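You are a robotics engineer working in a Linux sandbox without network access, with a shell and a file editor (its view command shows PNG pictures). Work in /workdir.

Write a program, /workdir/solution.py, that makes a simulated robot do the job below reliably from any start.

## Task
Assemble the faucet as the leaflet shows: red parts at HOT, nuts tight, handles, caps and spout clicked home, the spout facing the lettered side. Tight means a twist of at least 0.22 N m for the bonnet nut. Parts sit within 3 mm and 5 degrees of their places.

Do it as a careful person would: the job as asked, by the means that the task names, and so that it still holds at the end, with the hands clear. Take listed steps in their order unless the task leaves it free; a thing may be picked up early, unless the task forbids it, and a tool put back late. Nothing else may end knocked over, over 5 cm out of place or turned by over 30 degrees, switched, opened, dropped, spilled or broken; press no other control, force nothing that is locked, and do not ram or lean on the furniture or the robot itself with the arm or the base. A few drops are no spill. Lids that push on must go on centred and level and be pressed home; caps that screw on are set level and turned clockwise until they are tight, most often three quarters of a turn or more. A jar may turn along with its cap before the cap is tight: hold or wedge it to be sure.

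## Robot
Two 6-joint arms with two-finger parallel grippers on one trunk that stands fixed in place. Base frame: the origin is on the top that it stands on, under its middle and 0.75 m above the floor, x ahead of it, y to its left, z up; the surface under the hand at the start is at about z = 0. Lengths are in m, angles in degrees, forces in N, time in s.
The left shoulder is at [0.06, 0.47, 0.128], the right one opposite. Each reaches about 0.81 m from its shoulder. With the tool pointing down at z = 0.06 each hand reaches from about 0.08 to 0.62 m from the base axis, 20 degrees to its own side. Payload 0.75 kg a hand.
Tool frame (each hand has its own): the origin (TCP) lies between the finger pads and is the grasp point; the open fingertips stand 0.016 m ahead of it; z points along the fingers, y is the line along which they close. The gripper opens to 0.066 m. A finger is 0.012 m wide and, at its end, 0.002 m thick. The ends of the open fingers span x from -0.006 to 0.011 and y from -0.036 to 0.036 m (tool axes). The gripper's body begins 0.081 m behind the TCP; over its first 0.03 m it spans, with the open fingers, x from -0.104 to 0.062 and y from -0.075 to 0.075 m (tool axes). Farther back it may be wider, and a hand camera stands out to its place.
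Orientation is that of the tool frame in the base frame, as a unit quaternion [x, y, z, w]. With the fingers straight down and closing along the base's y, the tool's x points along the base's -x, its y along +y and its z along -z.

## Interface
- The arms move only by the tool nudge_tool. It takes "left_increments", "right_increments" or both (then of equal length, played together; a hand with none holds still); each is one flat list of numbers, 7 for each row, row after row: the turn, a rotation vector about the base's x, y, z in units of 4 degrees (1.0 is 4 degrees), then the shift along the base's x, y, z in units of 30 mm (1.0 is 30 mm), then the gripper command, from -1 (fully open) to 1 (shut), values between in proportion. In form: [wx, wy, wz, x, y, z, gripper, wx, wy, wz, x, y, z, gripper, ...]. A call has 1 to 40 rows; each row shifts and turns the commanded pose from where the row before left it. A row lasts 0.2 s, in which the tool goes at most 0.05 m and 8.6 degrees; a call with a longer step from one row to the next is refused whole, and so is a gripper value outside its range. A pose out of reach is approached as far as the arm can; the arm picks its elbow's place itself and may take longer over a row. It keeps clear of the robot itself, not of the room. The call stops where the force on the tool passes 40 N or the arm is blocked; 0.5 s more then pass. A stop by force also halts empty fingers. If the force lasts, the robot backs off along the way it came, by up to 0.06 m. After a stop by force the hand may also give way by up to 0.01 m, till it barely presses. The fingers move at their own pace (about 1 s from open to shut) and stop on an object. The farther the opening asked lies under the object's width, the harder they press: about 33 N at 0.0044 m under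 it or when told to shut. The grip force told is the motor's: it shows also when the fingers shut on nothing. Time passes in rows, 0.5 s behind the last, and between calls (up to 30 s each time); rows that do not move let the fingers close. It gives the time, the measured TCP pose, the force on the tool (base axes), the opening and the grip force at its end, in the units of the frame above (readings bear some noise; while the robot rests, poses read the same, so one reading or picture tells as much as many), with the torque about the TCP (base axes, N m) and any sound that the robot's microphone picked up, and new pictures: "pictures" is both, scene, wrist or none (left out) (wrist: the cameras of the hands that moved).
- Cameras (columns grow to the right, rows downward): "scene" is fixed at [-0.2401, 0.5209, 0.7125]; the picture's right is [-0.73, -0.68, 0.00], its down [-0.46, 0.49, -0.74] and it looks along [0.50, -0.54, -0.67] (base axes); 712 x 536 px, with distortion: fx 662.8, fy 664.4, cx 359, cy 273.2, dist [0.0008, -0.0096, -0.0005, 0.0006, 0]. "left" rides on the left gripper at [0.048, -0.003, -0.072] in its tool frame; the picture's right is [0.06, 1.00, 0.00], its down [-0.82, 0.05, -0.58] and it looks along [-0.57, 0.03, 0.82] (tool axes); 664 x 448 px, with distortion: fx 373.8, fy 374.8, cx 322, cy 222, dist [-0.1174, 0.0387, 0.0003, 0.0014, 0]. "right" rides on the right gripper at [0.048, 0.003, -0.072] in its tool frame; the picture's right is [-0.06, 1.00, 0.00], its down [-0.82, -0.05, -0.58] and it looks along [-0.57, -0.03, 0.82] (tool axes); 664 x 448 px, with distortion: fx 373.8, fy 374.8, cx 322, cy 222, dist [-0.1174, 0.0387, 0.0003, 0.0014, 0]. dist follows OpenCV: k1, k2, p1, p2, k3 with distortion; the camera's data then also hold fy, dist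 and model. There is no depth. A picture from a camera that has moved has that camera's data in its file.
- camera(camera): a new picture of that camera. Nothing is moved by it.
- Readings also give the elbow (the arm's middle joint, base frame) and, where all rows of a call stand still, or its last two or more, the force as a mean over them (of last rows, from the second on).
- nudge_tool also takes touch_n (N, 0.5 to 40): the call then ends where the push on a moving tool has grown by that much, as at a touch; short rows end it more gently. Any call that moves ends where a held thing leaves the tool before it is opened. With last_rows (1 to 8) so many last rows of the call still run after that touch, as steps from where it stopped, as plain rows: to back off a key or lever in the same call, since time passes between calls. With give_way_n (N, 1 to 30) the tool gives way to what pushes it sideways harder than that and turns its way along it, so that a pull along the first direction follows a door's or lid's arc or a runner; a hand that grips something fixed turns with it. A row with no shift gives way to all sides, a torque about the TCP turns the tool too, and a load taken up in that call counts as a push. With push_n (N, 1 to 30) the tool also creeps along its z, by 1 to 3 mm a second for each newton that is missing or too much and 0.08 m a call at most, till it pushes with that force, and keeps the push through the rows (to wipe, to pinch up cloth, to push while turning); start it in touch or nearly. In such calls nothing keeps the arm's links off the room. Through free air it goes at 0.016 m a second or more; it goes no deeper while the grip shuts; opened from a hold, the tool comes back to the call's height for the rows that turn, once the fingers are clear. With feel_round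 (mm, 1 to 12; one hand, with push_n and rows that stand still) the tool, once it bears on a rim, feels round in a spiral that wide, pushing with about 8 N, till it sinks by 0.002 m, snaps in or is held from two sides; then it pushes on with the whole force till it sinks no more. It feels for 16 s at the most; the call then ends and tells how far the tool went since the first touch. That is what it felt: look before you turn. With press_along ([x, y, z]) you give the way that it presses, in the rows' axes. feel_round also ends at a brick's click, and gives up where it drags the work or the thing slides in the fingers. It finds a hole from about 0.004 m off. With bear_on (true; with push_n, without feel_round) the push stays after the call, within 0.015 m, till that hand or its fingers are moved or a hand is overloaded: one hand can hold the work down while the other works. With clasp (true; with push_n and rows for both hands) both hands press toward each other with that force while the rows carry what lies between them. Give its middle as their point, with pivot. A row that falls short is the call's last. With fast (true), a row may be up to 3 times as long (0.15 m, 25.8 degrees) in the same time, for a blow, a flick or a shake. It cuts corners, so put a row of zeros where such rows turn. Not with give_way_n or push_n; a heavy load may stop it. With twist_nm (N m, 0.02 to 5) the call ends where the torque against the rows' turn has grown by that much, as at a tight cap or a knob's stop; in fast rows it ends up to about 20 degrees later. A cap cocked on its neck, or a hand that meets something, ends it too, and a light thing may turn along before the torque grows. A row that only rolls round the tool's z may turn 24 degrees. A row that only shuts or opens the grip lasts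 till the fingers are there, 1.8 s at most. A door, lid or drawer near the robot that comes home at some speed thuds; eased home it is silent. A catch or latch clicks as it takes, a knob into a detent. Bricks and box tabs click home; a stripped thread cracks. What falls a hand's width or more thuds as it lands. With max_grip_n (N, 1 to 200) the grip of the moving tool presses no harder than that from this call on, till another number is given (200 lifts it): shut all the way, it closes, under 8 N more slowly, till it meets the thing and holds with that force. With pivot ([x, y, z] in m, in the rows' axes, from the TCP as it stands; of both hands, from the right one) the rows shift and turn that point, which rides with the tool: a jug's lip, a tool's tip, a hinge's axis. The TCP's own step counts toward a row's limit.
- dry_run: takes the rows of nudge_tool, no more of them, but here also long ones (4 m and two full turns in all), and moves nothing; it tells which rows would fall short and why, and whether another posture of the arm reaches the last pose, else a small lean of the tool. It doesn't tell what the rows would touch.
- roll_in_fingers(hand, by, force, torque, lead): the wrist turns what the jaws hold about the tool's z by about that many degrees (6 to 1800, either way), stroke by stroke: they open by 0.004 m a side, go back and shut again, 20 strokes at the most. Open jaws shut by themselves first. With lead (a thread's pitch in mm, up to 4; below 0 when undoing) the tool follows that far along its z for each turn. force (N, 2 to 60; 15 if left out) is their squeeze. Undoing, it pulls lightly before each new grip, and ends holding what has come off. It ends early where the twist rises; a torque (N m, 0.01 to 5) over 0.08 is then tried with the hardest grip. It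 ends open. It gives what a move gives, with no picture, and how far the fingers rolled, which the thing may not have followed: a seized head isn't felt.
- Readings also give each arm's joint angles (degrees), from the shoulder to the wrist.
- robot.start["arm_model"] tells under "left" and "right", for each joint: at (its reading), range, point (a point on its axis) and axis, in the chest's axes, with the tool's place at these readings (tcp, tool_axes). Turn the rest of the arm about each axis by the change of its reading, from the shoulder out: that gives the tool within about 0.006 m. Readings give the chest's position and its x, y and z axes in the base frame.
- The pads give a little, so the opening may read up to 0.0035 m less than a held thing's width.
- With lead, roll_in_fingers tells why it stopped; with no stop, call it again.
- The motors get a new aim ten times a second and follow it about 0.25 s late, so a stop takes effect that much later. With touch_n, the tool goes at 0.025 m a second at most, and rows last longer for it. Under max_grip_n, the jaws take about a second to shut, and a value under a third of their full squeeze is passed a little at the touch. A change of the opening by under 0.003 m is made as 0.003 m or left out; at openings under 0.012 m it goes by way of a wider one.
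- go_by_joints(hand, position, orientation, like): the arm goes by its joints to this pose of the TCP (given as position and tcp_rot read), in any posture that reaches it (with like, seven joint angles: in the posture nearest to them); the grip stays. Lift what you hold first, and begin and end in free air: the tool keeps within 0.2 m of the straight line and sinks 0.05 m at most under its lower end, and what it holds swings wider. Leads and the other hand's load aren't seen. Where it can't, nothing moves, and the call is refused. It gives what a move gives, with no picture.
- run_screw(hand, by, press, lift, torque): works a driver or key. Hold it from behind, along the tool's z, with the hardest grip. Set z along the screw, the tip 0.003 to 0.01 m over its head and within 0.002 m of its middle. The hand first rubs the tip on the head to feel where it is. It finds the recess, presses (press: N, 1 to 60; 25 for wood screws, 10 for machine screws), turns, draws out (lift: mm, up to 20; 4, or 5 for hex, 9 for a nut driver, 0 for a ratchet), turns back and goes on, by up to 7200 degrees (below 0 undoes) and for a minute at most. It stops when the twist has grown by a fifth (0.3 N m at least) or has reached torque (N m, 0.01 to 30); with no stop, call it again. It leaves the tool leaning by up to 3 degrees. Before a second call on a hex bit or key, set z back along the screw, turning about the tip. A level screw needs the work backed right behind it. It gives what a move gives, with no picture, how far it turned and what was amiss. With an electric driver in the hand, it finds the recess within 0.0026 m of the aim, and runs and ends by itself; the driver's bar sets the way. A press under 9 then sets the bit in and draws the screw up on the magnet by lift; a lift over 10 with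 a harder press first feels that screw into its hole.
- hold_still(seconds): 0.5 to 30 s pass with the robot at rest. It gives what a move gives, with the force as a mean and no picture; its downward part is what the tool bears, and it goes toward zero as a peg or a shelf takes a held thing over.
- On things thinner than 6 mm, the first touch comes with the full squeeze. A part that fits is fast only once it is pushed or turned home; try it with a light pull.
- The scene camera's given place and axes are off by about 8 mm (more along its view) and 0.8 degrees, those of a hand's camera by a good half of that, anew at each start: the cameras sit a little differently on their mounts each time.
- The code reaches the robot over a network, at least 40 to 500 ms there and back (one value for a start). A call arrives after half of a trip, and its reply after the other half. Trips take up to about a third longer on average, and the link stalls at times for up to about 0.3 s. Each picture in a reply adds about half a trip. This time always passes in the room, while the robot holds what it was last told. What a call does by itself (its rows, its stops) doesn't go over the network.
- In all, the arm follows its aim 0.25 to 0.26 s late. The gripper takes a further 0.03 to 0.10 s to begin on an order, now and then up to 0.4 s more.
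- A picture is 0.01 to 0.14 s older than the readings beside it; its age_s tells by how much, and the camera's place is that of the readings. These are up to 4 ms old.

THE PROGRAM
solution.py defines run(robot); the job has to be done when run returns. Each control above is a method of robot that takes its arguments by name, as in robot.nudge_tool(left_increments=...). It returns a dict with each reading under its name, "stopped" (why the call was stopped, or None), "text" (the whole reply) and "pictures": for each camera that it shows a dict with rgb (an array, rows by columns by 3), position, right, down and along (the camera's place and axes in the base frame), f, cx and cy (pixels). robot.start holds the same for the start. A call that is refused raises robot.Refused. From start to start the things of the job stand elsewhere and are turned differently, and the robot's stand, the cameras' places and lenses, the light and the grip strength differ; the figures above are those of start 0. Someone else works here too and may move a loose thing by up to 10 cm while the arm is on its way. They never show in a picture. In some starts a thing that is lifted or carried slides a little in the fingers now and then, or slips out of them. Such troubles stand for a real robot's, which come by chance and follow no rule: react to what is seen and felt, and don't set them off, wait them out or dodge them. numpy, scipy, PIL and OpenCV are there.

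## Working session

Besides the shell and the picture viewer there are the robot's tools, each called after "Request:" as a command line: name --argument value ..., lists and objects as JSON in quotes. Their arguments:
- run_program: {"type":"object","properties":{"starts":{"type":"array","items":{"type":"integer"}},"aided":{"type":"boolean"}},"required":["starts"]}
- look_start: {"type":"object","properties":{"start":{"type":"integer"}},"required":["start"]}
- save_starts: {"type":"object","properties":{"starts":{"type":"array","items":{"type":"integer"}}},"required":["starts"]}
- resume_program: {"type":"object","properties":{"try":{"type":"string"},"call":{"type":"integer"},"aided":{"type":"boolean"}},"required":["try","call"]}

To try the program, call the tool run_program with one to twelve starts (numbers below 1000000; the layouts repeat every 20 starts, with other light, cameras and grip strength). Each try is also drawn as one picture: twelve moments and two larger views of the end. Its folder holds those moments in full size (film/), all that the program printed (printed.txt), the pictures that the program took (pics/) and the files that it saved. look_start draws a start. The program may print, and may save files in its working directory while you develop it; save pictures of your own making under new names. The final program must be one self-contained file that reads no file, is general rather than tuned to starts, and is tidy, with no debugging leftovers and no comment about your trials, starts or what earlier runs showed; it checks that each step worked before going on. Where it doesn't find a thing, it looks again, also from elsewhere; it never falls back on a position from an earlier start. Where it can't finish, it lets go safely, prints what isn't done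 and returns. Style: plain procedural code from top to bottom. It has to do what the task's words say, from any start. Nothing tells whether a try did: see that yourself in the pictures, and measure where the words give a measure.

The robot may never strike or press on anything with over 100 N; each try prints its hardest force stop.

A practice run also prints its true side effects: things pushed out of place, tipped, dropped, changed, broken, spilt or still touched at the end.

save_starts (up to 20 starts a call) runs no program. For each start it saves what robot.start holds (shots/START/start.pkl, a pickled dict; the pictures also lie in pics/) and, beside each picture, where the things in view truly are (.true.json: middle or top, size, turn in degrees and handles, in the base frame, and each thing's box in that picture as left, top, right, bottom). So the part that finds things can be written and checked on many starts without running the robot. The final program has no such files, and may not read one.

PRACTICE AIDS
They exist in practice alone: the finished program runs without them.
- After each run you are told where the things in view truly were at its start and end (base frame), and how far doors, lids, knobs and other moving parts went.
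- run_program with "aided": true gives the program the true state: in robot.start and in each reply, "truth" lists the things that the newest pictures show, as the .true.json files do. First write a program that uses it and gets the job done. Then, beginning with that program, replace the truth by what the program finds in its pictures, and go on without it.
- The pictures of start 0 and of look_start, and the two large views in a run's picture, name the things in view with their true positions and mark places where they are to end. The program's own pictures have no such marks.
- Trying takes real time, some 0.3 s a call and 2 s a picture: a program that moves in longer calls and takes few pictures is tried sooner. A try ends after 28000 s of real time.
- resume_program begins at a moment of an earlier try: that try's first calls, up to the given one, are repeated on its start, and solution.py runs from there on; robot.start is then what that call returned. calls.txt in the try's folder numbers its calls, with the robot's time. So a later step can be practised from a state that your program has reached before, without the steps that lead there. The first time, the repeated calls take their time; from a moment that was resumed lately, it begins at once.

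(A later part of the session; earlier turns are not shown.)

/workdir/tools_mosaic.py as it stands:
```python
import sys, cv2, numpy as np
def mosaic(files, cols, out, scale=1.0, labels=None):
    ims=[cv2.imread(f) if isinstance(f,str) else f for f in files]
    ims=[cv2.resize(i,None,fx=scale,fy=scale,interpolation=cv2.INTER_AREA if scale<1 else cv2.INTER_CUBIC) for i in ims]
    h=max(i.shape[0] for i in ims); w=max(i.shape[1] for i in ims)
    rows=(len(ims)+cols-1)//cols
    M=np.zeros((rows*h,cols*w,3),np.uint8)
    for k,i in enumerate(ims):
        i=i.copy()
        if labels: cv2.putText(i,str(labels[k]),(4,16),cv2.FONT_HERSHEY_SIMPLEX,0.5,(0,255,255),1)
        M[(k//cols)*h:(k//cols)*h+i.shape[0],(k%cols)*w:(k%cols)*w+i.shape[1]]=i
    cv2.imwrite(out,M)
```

View /workdir/tmp/a.png

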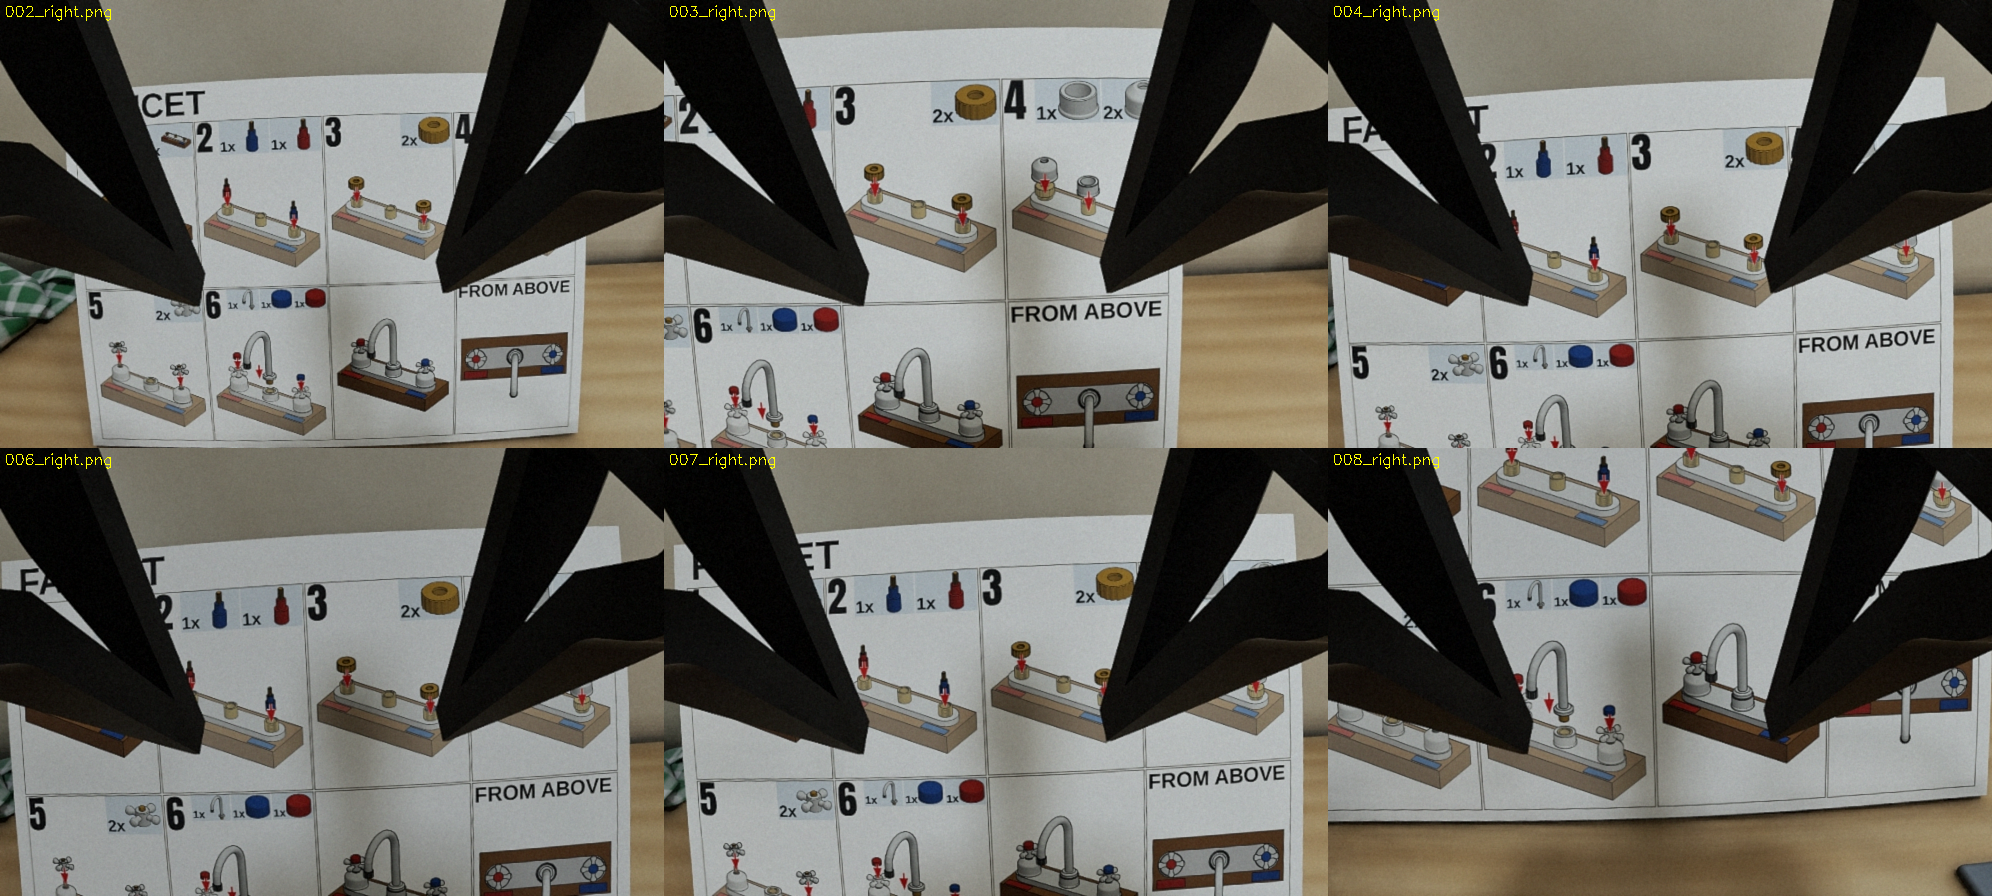

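View /workdir/tmp/b.png

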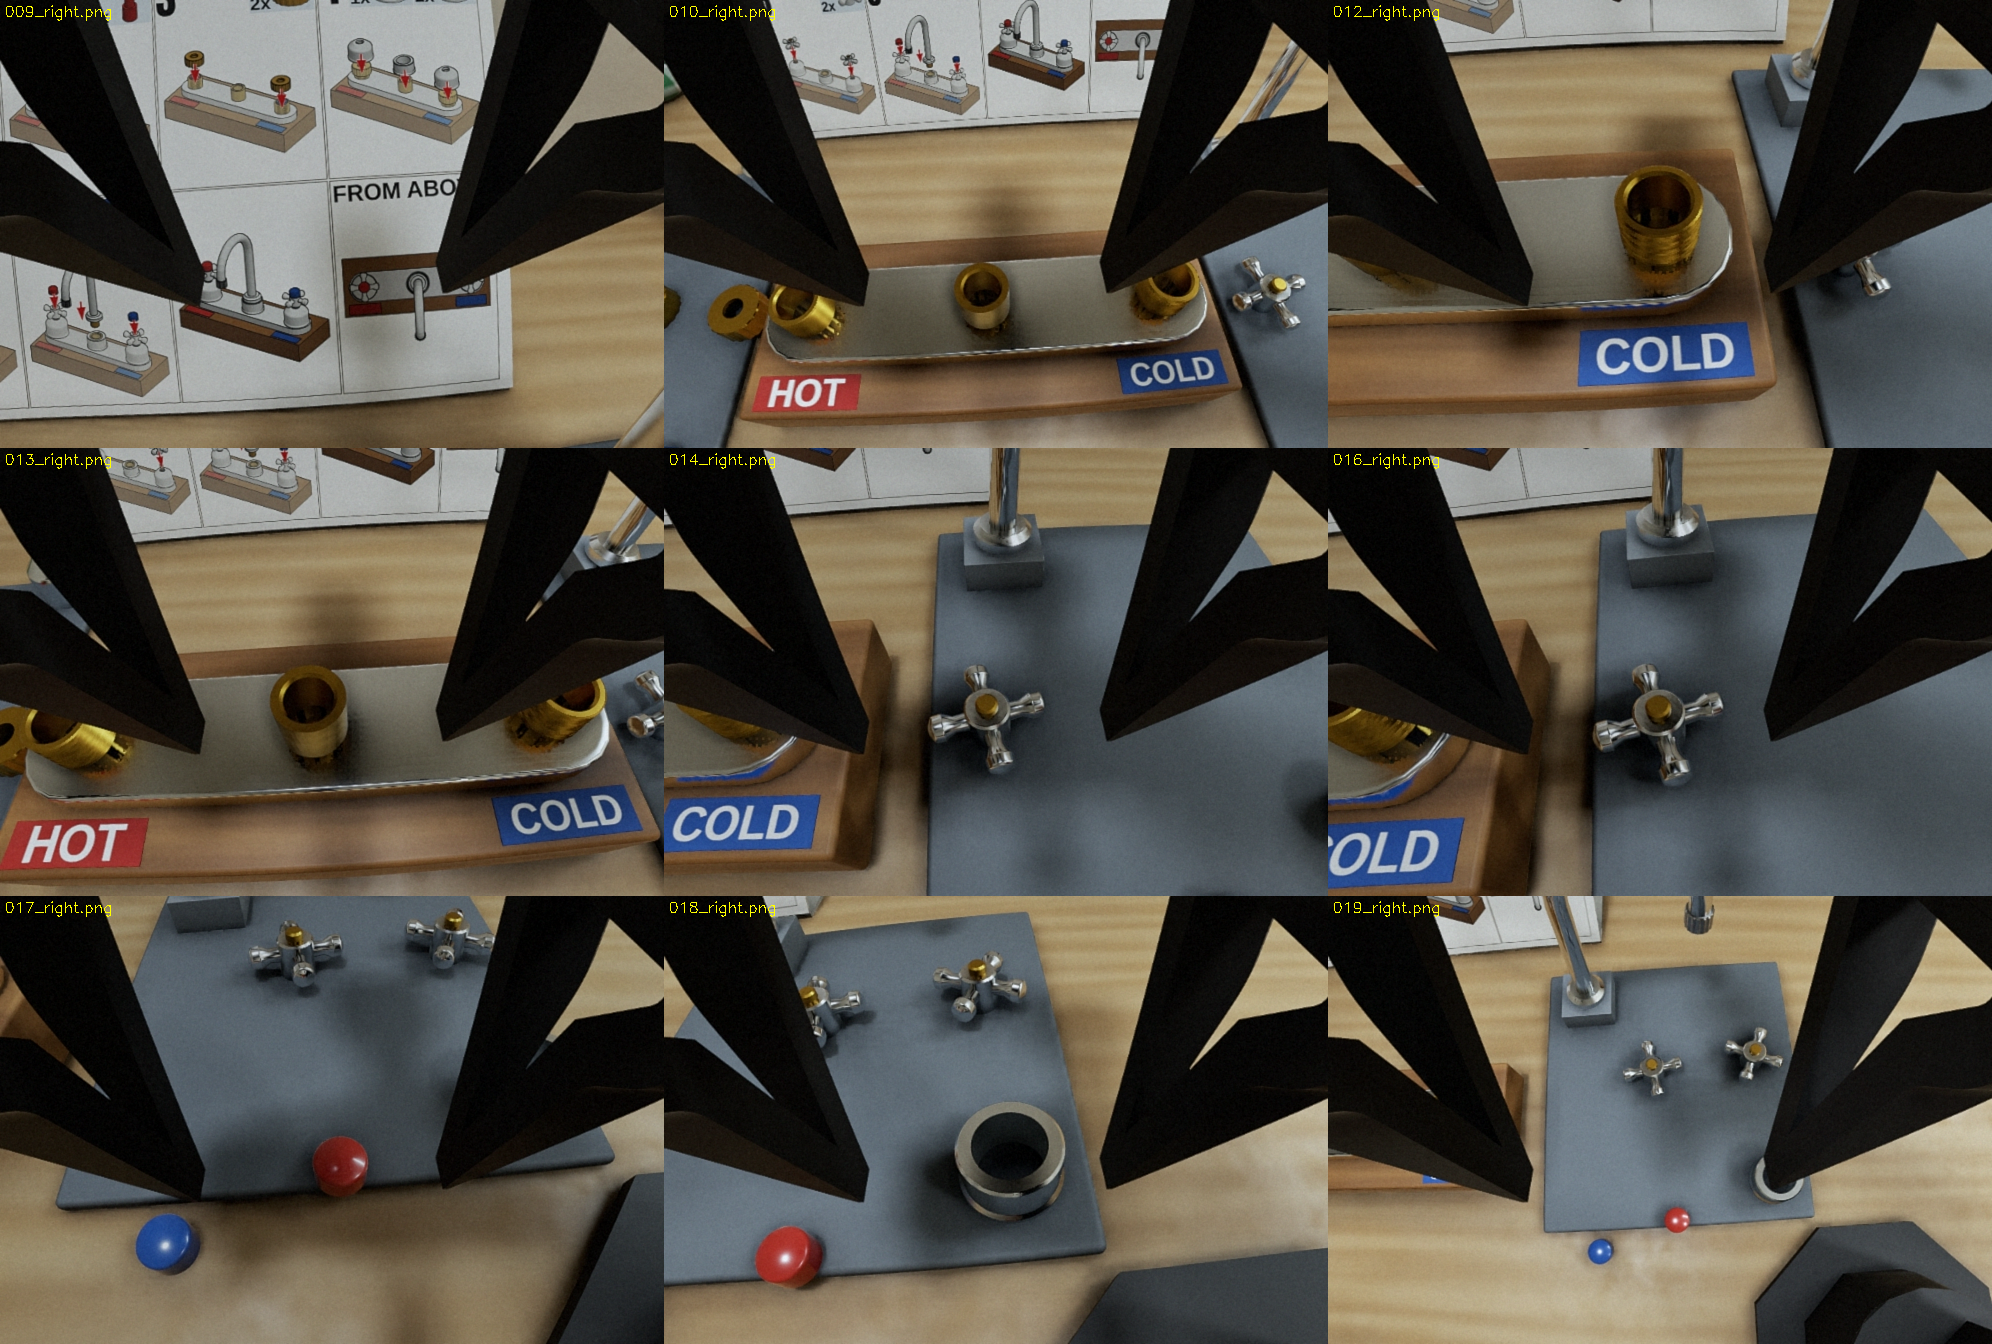

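View /workdir/tmp/c.png

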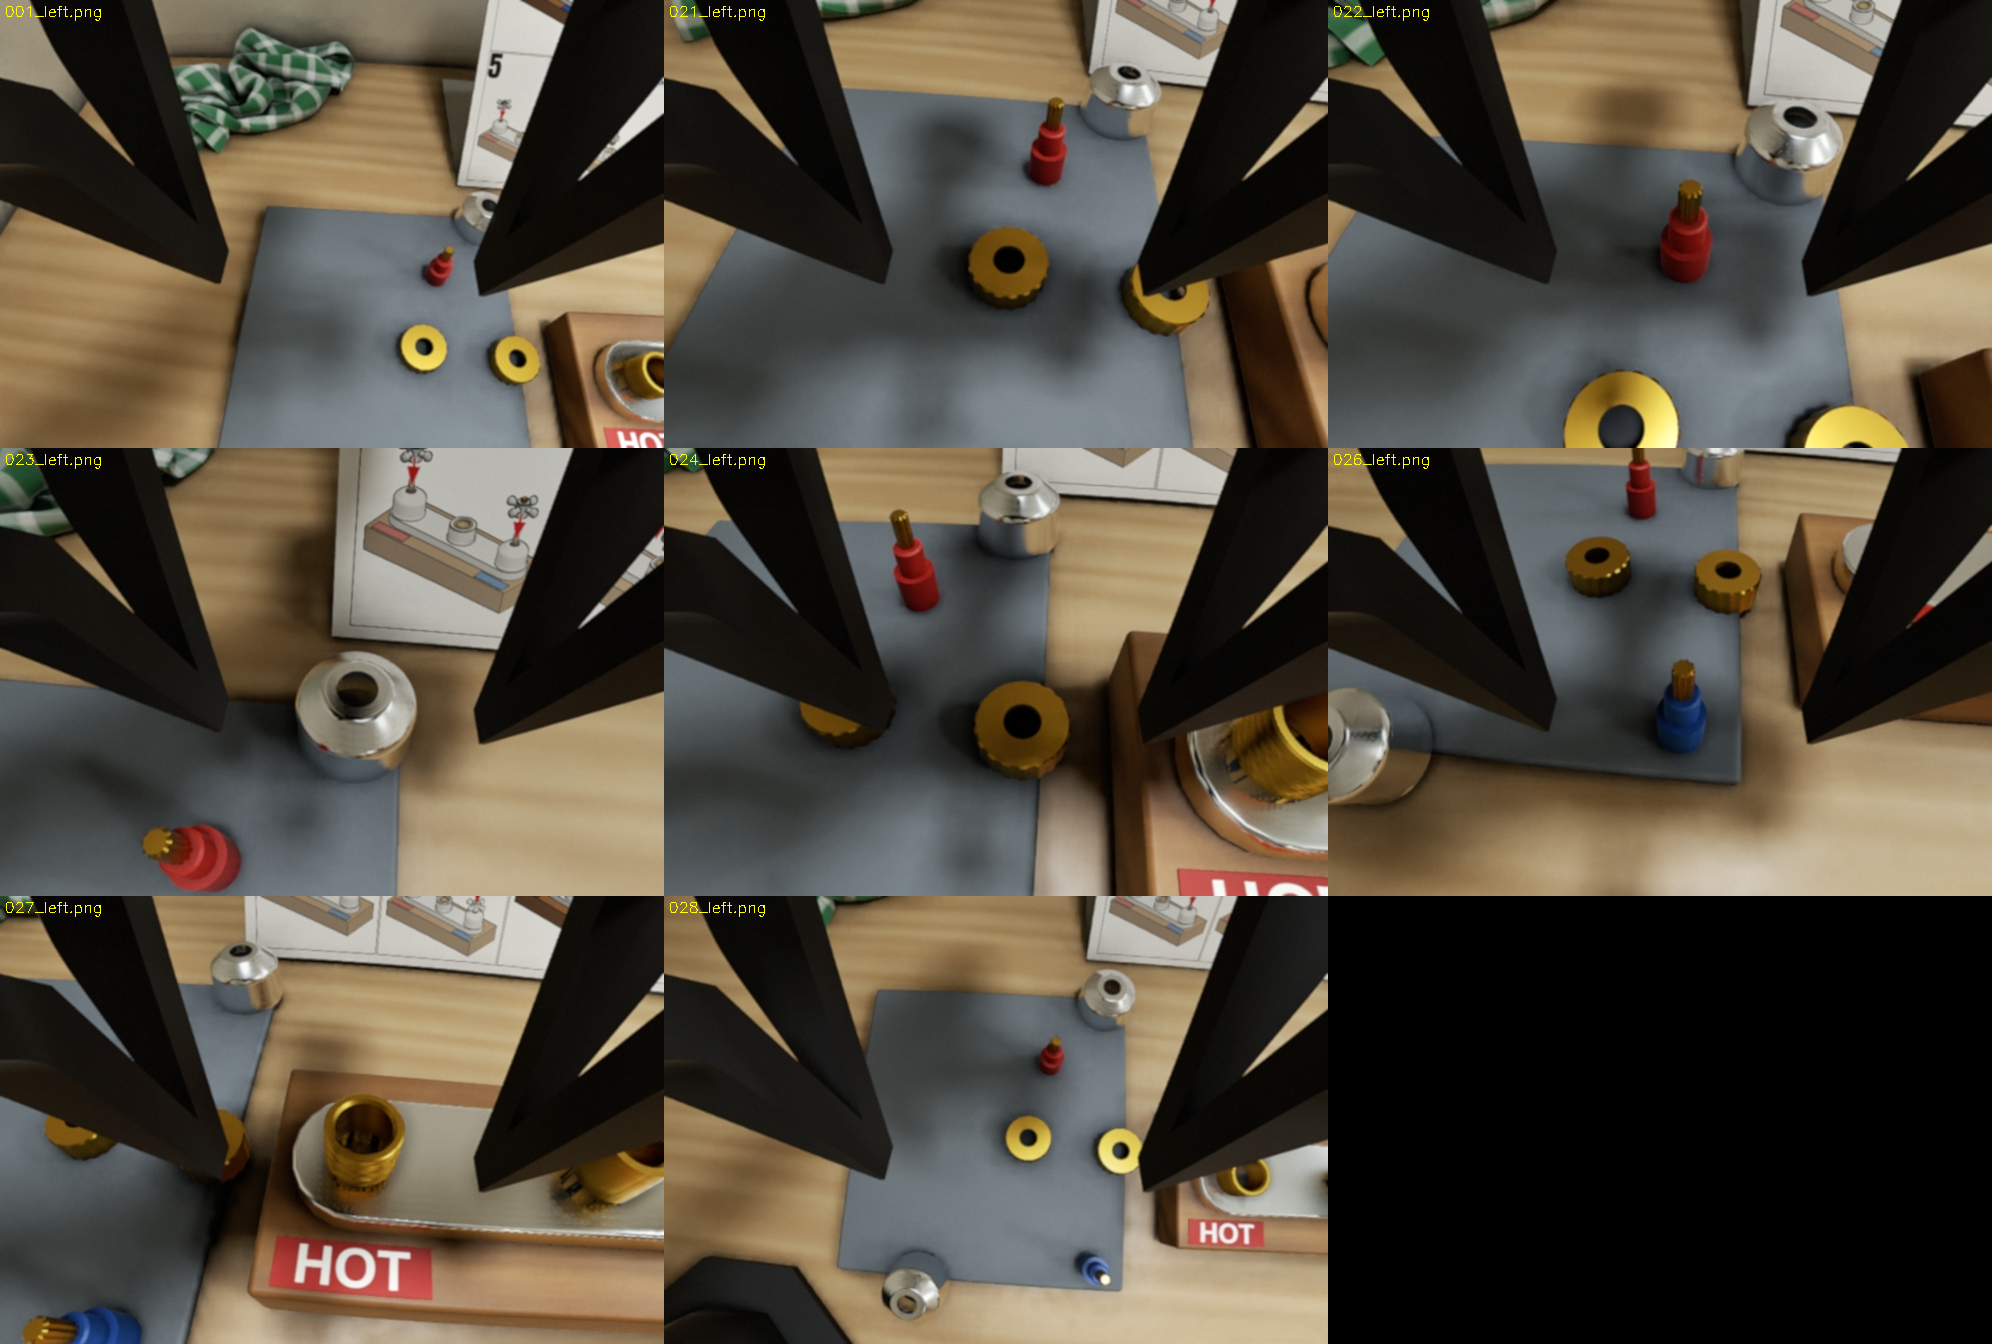

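View /workdir/runs/002_start0/film.png

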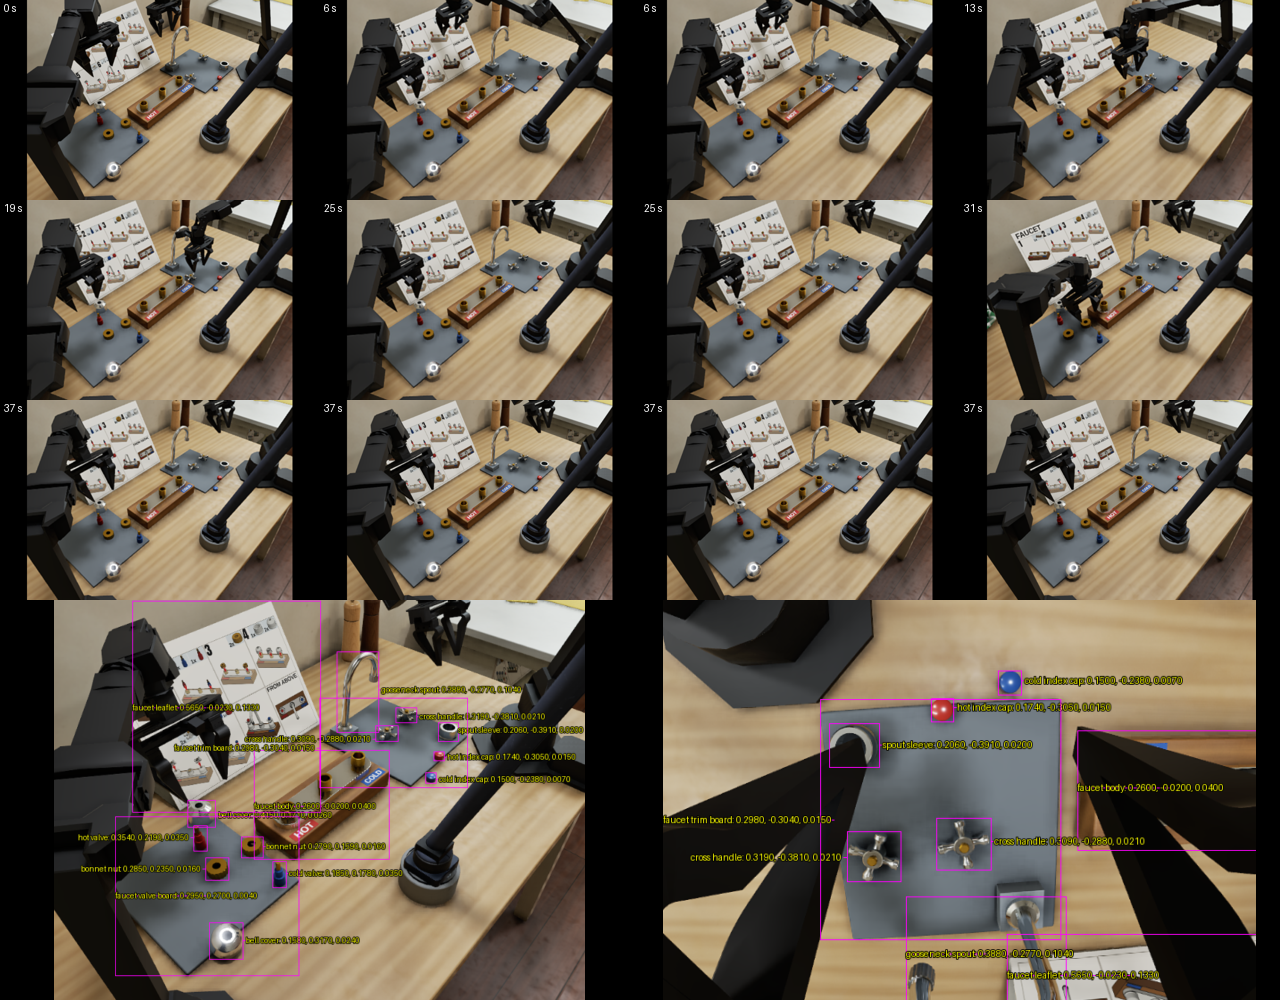

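```bash
cd /workdir; df -h . | tail -1; python3 -c "
from tools_mosaic import *
a=cv2.rotate(cv2.imread('runs/002_start0/pics/003_right.png'),cv2.ROTATE_180)[300:448,170:520]
b=cv2.rotate(cv2.imread('runs/002_start0/pics/009_right.png'),cv2.ROTATE_180)[225:400,20:370]
mosaic([a,b],1,'tmp/a.png',3)
"
cat > kin.py <<'E'
import numpy as np
from scipy.spatial.transform import Rotation as Rot
IDX=[0,1,3,4,5,6]
def rotm(axis,a):
    x,y,z=axis; K=np.array([[0,-z,y],[z,0,-x],[-y,x,0]])
    return np.eye(3)+np.sin(a)*K+(1-np.cos(a))*K@K
class Arm:
    def __init__(s,start,hand):
        m=start['arm_model'][hand]; c=np.array([0,0,0.128])
        s.q0=np.radians(np.array(m['at'])[IDX]); s.rng=np.radians(np.array(m['range'])[IDX])
        s.pt=np.array(m['point'])[IDX]+c; s.ax=np.array(m['axis'])[IDX]; s.ax/=np.linalg.norm(s.ax,axis=1)[:,None]
        s.T0=np.eye(4); s.T0[:3,:3]=Rot.from_matrix(np.array(m['tool_axes']).T).as_matrix(); s.T0[:3,3]=np.array(m['tcp'])+c
    def fk(s,q,jac=False):
        R=np.eye(3); t=np.zeros(3); P=[];A=[]
        for i in range(6):
            P.append(R@s.pt[i]+t); A.append(R@s.ax[i])
            Ri=rotm(s.ax[i],q[i]-s.q0[i]); t=t+R@(s.pt[i]-Ri@s.pt[i]); R=R@Ri
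        T=np.eye(4); T[:3,:3]=R@s.T0[:3,:3]; T[:3,3]=R@s.T0[:3,3]+t
        if not jac: return T
        P=np.array(P);A=np.array(A)
        return T,np.r_[np.cross(A,T[:3,3]-P).T,A.T],P,A
    def ik(s,T,q):
        q=np.array(q,float)
        for it in range(60):
            F,J,_,_=s.fk(q,True)
            e=np.r_[T[:3,3]-F[:3,3],Rot.from_matrix(T[:3,:3]@F[:3,:3].T).as_rotvec()]
            if np.abs(e).max()<1e-6: return q,True
            d=np.linalg.solve(J.T@J+1e-5*np.eye(6),J.T@e); q+=d*min(1,0.3/np.abs(d).max())
        return q,False
def pose(p,R):
    T=np.eye(4); T[:3,:3]=R.as_matrix() if isinstance(R,Rot) else R; T[:3,3]=p; return T
def read_pose(r,h): return pose(r[h+'_position'],Rot.from_quat(r[h+'_tcp_rot']))
def read_q(r,h): return np.radians(np.array(r[h+'_joint angles'])[IDX])
DOWN=Rot.from_quat([0,1,0,0])
def rot(yaw=0,pitch=0,roll=0):
    return Rot.from_euler('z',yaw,degrees=True)*Rot.from_euler('y',-pitch,degrees=True)*Rot.from_euler('x',roll,degrees=True)*DOWN
E
python3 - <<'E'
import pickle,numpy as np
from kin import *
np.set_printoptions(precision=4,suppress=True,linewidth=150)
for i in [0,1,19]:
    s=pickle.load(open(f'/workdir/shots/{i}/start.pkl','rb'))
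    for h in ['left','right']:
        a=Arm(s,h); T,J,P,A=a.fk(np.zeros(6),True); print(i,h,P.ravel(),'\n',A.ravel(),'\n',T[:3].ravel())
s=pickle.load(open(f'/workdir/shots/0/start.pkl','rb'))
a=Arm(s,'left'); print(a.fk(np.radians([40.7, -1.5, 92.2, 13.7, 106.1, 42.7]))[:3,3],[0.2532, 0.2441, 0.2403])
a=Arm(s,'right'); print(a.fk(np.radians([38.5, -17.3, 106.3, 12.8, 106.1, 40.3]))[:3,3],[0.2021, -0.3027, 0.2492])
E
```

```text
/dev/vda        252G  1.5G   80G   2% /
0 left [0.06   0.47   0.08   0.06   0.47   0.128  0.1195 0.47   0.428  0.1195 0.47   0.628  0.1195 0.47   0.7281 0.1195 0.47   0.8328] 
 [ 0.      0.     -1.     -0.0001  1.      0.     -0.0001  1.      0.      0.      0.     -1.      0.      1.     -0.     -0.     -0.0001 -1.    ] 
 [ 1.      0.0007 -0.0008  0.1194 -0.0007  1.      0.0001  0.47    0.0008 -0.0001  1.      0.9278]
0 right [ 0.06   -0.47    0.08    0.06   -0.47    0.128   0.1195 -0.47    0.428   0.1194 -0.47    0.628   0.1194 -0.4699  0.728   0.1194 -0.47    0.8329] 
 [ 0.      0.      1.      0.0001  1.      0.      0.0001  1.      0.     -0.0001  0.0001  1.      0.0001  1.      0.     -0.0002  0.      1.    ] 
 [ 1.     -0.0006 -0.001   0.1193  0.0006  1.     -0.     -0.47    0.001   0.      1.      0.9279]
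1 left [0.06   0.47   0.08   0.06   0.47   0.128  0.1195 0.47   0.428  0.1196 0.4699 0.628  0.1195 0.47   0.7281 0.1196 0.47   0.8329] 
 [ 0.      0.     -1.     -0.      1.      0.     -0.      1.      0.     -0.0001  0.0001 -1.      0.0001  1.      0.     -0.0001  0.0001 -1.    ] 
 [ 1.      0.0008 -0.0007  0.1195 -0.0008  1.     -0.0001  0.47    0.0007  0.0001  1.      0.9279]
1 right [ 0.06   -0.47    0.08    0.06   -0.47    0.128   0.1195 -0.47    0.428   0.1195 -0.47    0.628   0.1195 -0.47    0.728   0.1194 -0.47    0.8327] 
 [ 0.      0.      1.      0.      1.      0.      0.      1.      0.     -0.0001 -0.      1.      0.0001  1.      0.     -0.0001  0.      1.    ] 
 [ 1.     -0.0007 -0.0009  0.1194  0.0007  1.      0.     -0.47    0.0009 -0.      1.      0.9277]
19 left [0.06   0.47   0.08   0.06   0.47   0.128  0.1196 0.47   0.4281 0.1196 0.47   0.628  0.1196 0.47   0.728  0.1196 0.47   0.8328] 
 [ 0.      0.     -1.      0.0001  1.      0.      0.0001  1.     -0.     -0.     -0.     -1.      0.      1.      0.0001 -0.0001  0.0001 -1.    ] 
 [ 1.      0.0008 -0.0008  0.1195 -0.0008  1.     -0.0001  0.47    0.0008  0.0001  1.      0.9278]
19 right [ 0.06   -0.47    0.08    0.06   -0.47    0.128   0.1196 -0.47    0.428   0.1196 -0.47    0.6279  0.1196 -0.47    0.728   0.1196 -0.47    0.8327] 
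 [ 0.      0.      1.      0.0001  1.      0.      0.0001  1.      0.     -0.     -0.      1.      0.0001  1.     -0.      0.0001  0.      1.    ] 
 [ 1.     -0.0006 -0.0007  0.1194  0.0006  1.      0.0001 -0.47    0.0007 -0.0001  1.      0.9277]
[0.2534 0.2439 0.2401] [0.2532, 0.2441, 0.2403]
[ 0.2022 -0.3026  0.2493] [0.2021, -0.3027, 0.2492]
```

View /workdir/tmp/a.png

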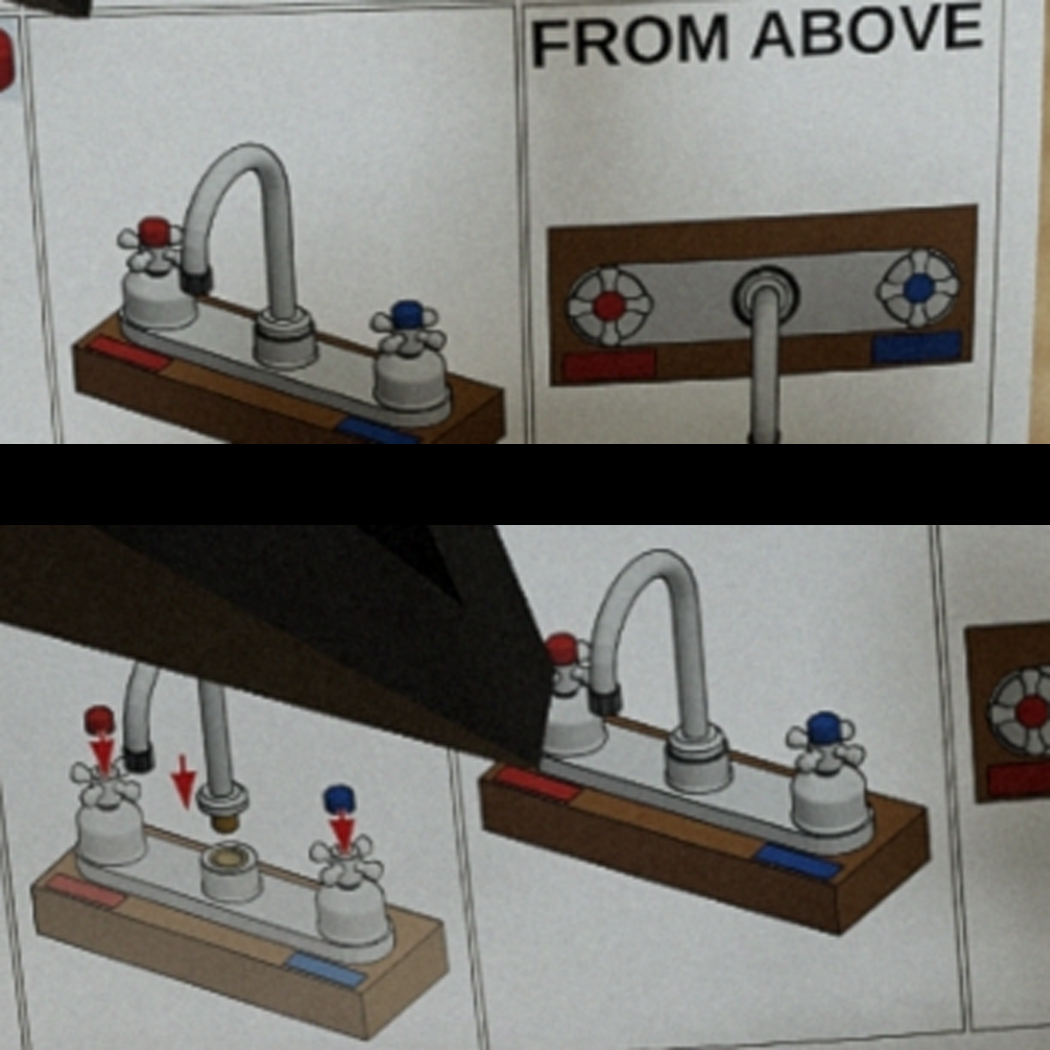

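```bash
cd /workdir; cat > dev.py <<'E'
import numpy as np, pickle, os, sys
from kin import *
np.set_printoptions(precision=4,suppress=True,linewidth=170)
class Dev:
    def __init__(s,robot):
        s.robot=robot; s.r=robot.start; s.n=0
        st=robot.start if 'arm_model' in robot.start else pickle.load(open('/workdir/shots/0/start.pkl','rb'))
        s.arm={h:Arm(st,h) for h in ('left','right')}
        s.cmd={h:read_pose(s.r,h) for h in s.arm}; s.grip={h:-1 for h in s.arm}
        s.log=[]; os.makedirs('rec',exist_ok=True); s.rec(s.r,'start')
    def rec(s,r,tag,**kw):
        d={k:v for k,v in r.items() if k!='pictures'}; d['tag']=tag; d['cmd']={h:s.cmd[h].copy() for h in s.cmd}; d.update(kw)
        if r.get('pictures'):
            pickle.dump(dict(d,pictures=r['pictures']),open(f'rec/{len(s.log):04d}.pkl','wb'))
        s.log.append(d); pickle.dump(s.log,open('log.pkl','wb'))
    def rows(s,h,poses,grip):
        out=[]; c=s.cmd[h]
        for T in poses:
            out+=list(Rot.from_matrix(T[:3,:3]@c[:3,:3].T).as_rotvec(degrees=True)/4)+list((T[:3,3]-c[:3,3])/0.03)+[grip]; c=T
        s.cmd[h]=c.copy(); return [float(x) for x in out]
    def line(s,A,B,step=0.03,turn=6,nmin=1):
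        w=Rot.from_matrix(B[:3,:3]@A[:3,:3].T).as_rotvec(); d=B[:3,3]-A[:3,3]
        n=int(max(nmin,np.ceil(np.linalg.norm(d)/step),np.ceil(np.degrees(np.linalg.norm(w))/turn)))
        return [pose(A[:3,3]+d*k/n,Rot.from_rotvec(w*k/n).as_matrix()@A[:3,:3]) for k in range(1,n+1)]
    def go(s,tag='',pics='none',hold=0,step=0.03,turn=6,grip=None,kw={},**targets):
        if grip is not None:
            for h in targets: s.grip[h]=grip
        n=max(len(s.line(s.cmd[h],T,step,turn)) for h,T in targets.items())
        a={h+'_increments':s.rows(h,s.line(s.cmd[h],T,step,turn,n)+[T]*hold,s.grip[h]) for h,T in targets.items()}
        s.r=s.robot.nudge_tool(pictures=pics,**a,**kw); s.rec(s.r,tag)
        if s.r['stopped']: print(tag,'STOPPED',s.r['stopped'])
        return s.r
    def err(s,h):
        T=read_pose(s.r,h); C=s.cmd[h]
        return np.r_[(T[:3,3]-C[:3,3])*1000,Rot.from_matrix(T[:3,:3]@C[:3,:3].T).as_rotvec(degrees=True)].round(2)
def truth(r,name): return [t for t in r['truth'] if t['name']==name]
E
cat > solution.py <<'E'
import sys; sys.path.insert(0,'/workdir')
from dev import *
def run(robot):
    d=Dev(robot); rng=np.random.default_rng(1)
    b=np.array(truth(robot.start,'faucet body')[0]['centre']); b[2]=0.06
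    d.go(left=pose([0.22,0.25,0.24],rot()),right=pose([0.22,-0.22,0.24],rot()))
    d.go(left=pose([0.27,0.27,0.16],rot()),right=pose([0.25,-0.22,0.16],rot()))
    q0={h:d.arm[h].ik(d.cmd[h],read_q(d.r,h))[0] for h in d.arm}
    seq=list(np.arange(0,2.1,0.3))+list(np.arange(1.8,-2.1,-0.3))+list(np.arange(-1.8,0.1,0.3))
    for x in seq: d.go('tri',**{h:d.arm[h].fk(q0[h]+np.radians(x)) for h in d.arm})
    for k in range(25): d.go('rnd',hold=k%3,**{h:d.arm[h].fk(q0[h]+np.radians(rng.uniform(-2,2,6))) for h in d.arm})
    for h,sg in (('left',1),('right',-1)):
        o='right' if h=='left' else 'left'
        d.go(**{o:pose([0.22,-sg*0.36,0.26],rot()),h:pose([0.22,sg*0.2,0.24],rot())})
        k=0
        while k<20:
            yaw=rng.uniform(-70,70) if k%4 else rng.uniform(-180,180)
            R=rot(yaw,rng.uniform(-25,10) if k%3 else 0,rng.uniform(-15,15) if k%3 else 0)
            look=R.apply([-0.42,0,0.9]); look/=np.linalg.norm(look)
            c=b+[rng.uniform(-.02,.02),sg*rng.uniform(0.0,0.11),0]-look*rng.uniform(0.15,0.27)
            p=c-R.apply([0.048,0,-0.072])
            T=pose(p,R); q,ok=d.arm[h].ik(T,read_q(d.r,h))
            if not ok or p[2]<0.125 or p[0]>0.36 or p[0]<0.14 or (np.abs(q-d.arm[h].rng.mean(1))>np.ptp(d.arm[h].rng,axis=1)/2-0.15).any() or q[2]<0.4: continue
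            if h=='right' and p[0]>b[0]+0.0 and p[1]<b[1]-0.1: continue
            if np.degrees(abs(q[5]-read_q(d.r,h)[5]))>150: continue
            d.go('view',pics='wrist',hold=1,grip=[-1,-1,-1,0,-1,1,-1,-0.5,-1,0.5][k%10],**{h:T}); k+=1
            print(h,p,yaw,d.err(h))
        d.go(**{h:pose([0.22,sg*0.2,0.26],rot())},grip=-1)
E
```

```text
(no output)
```

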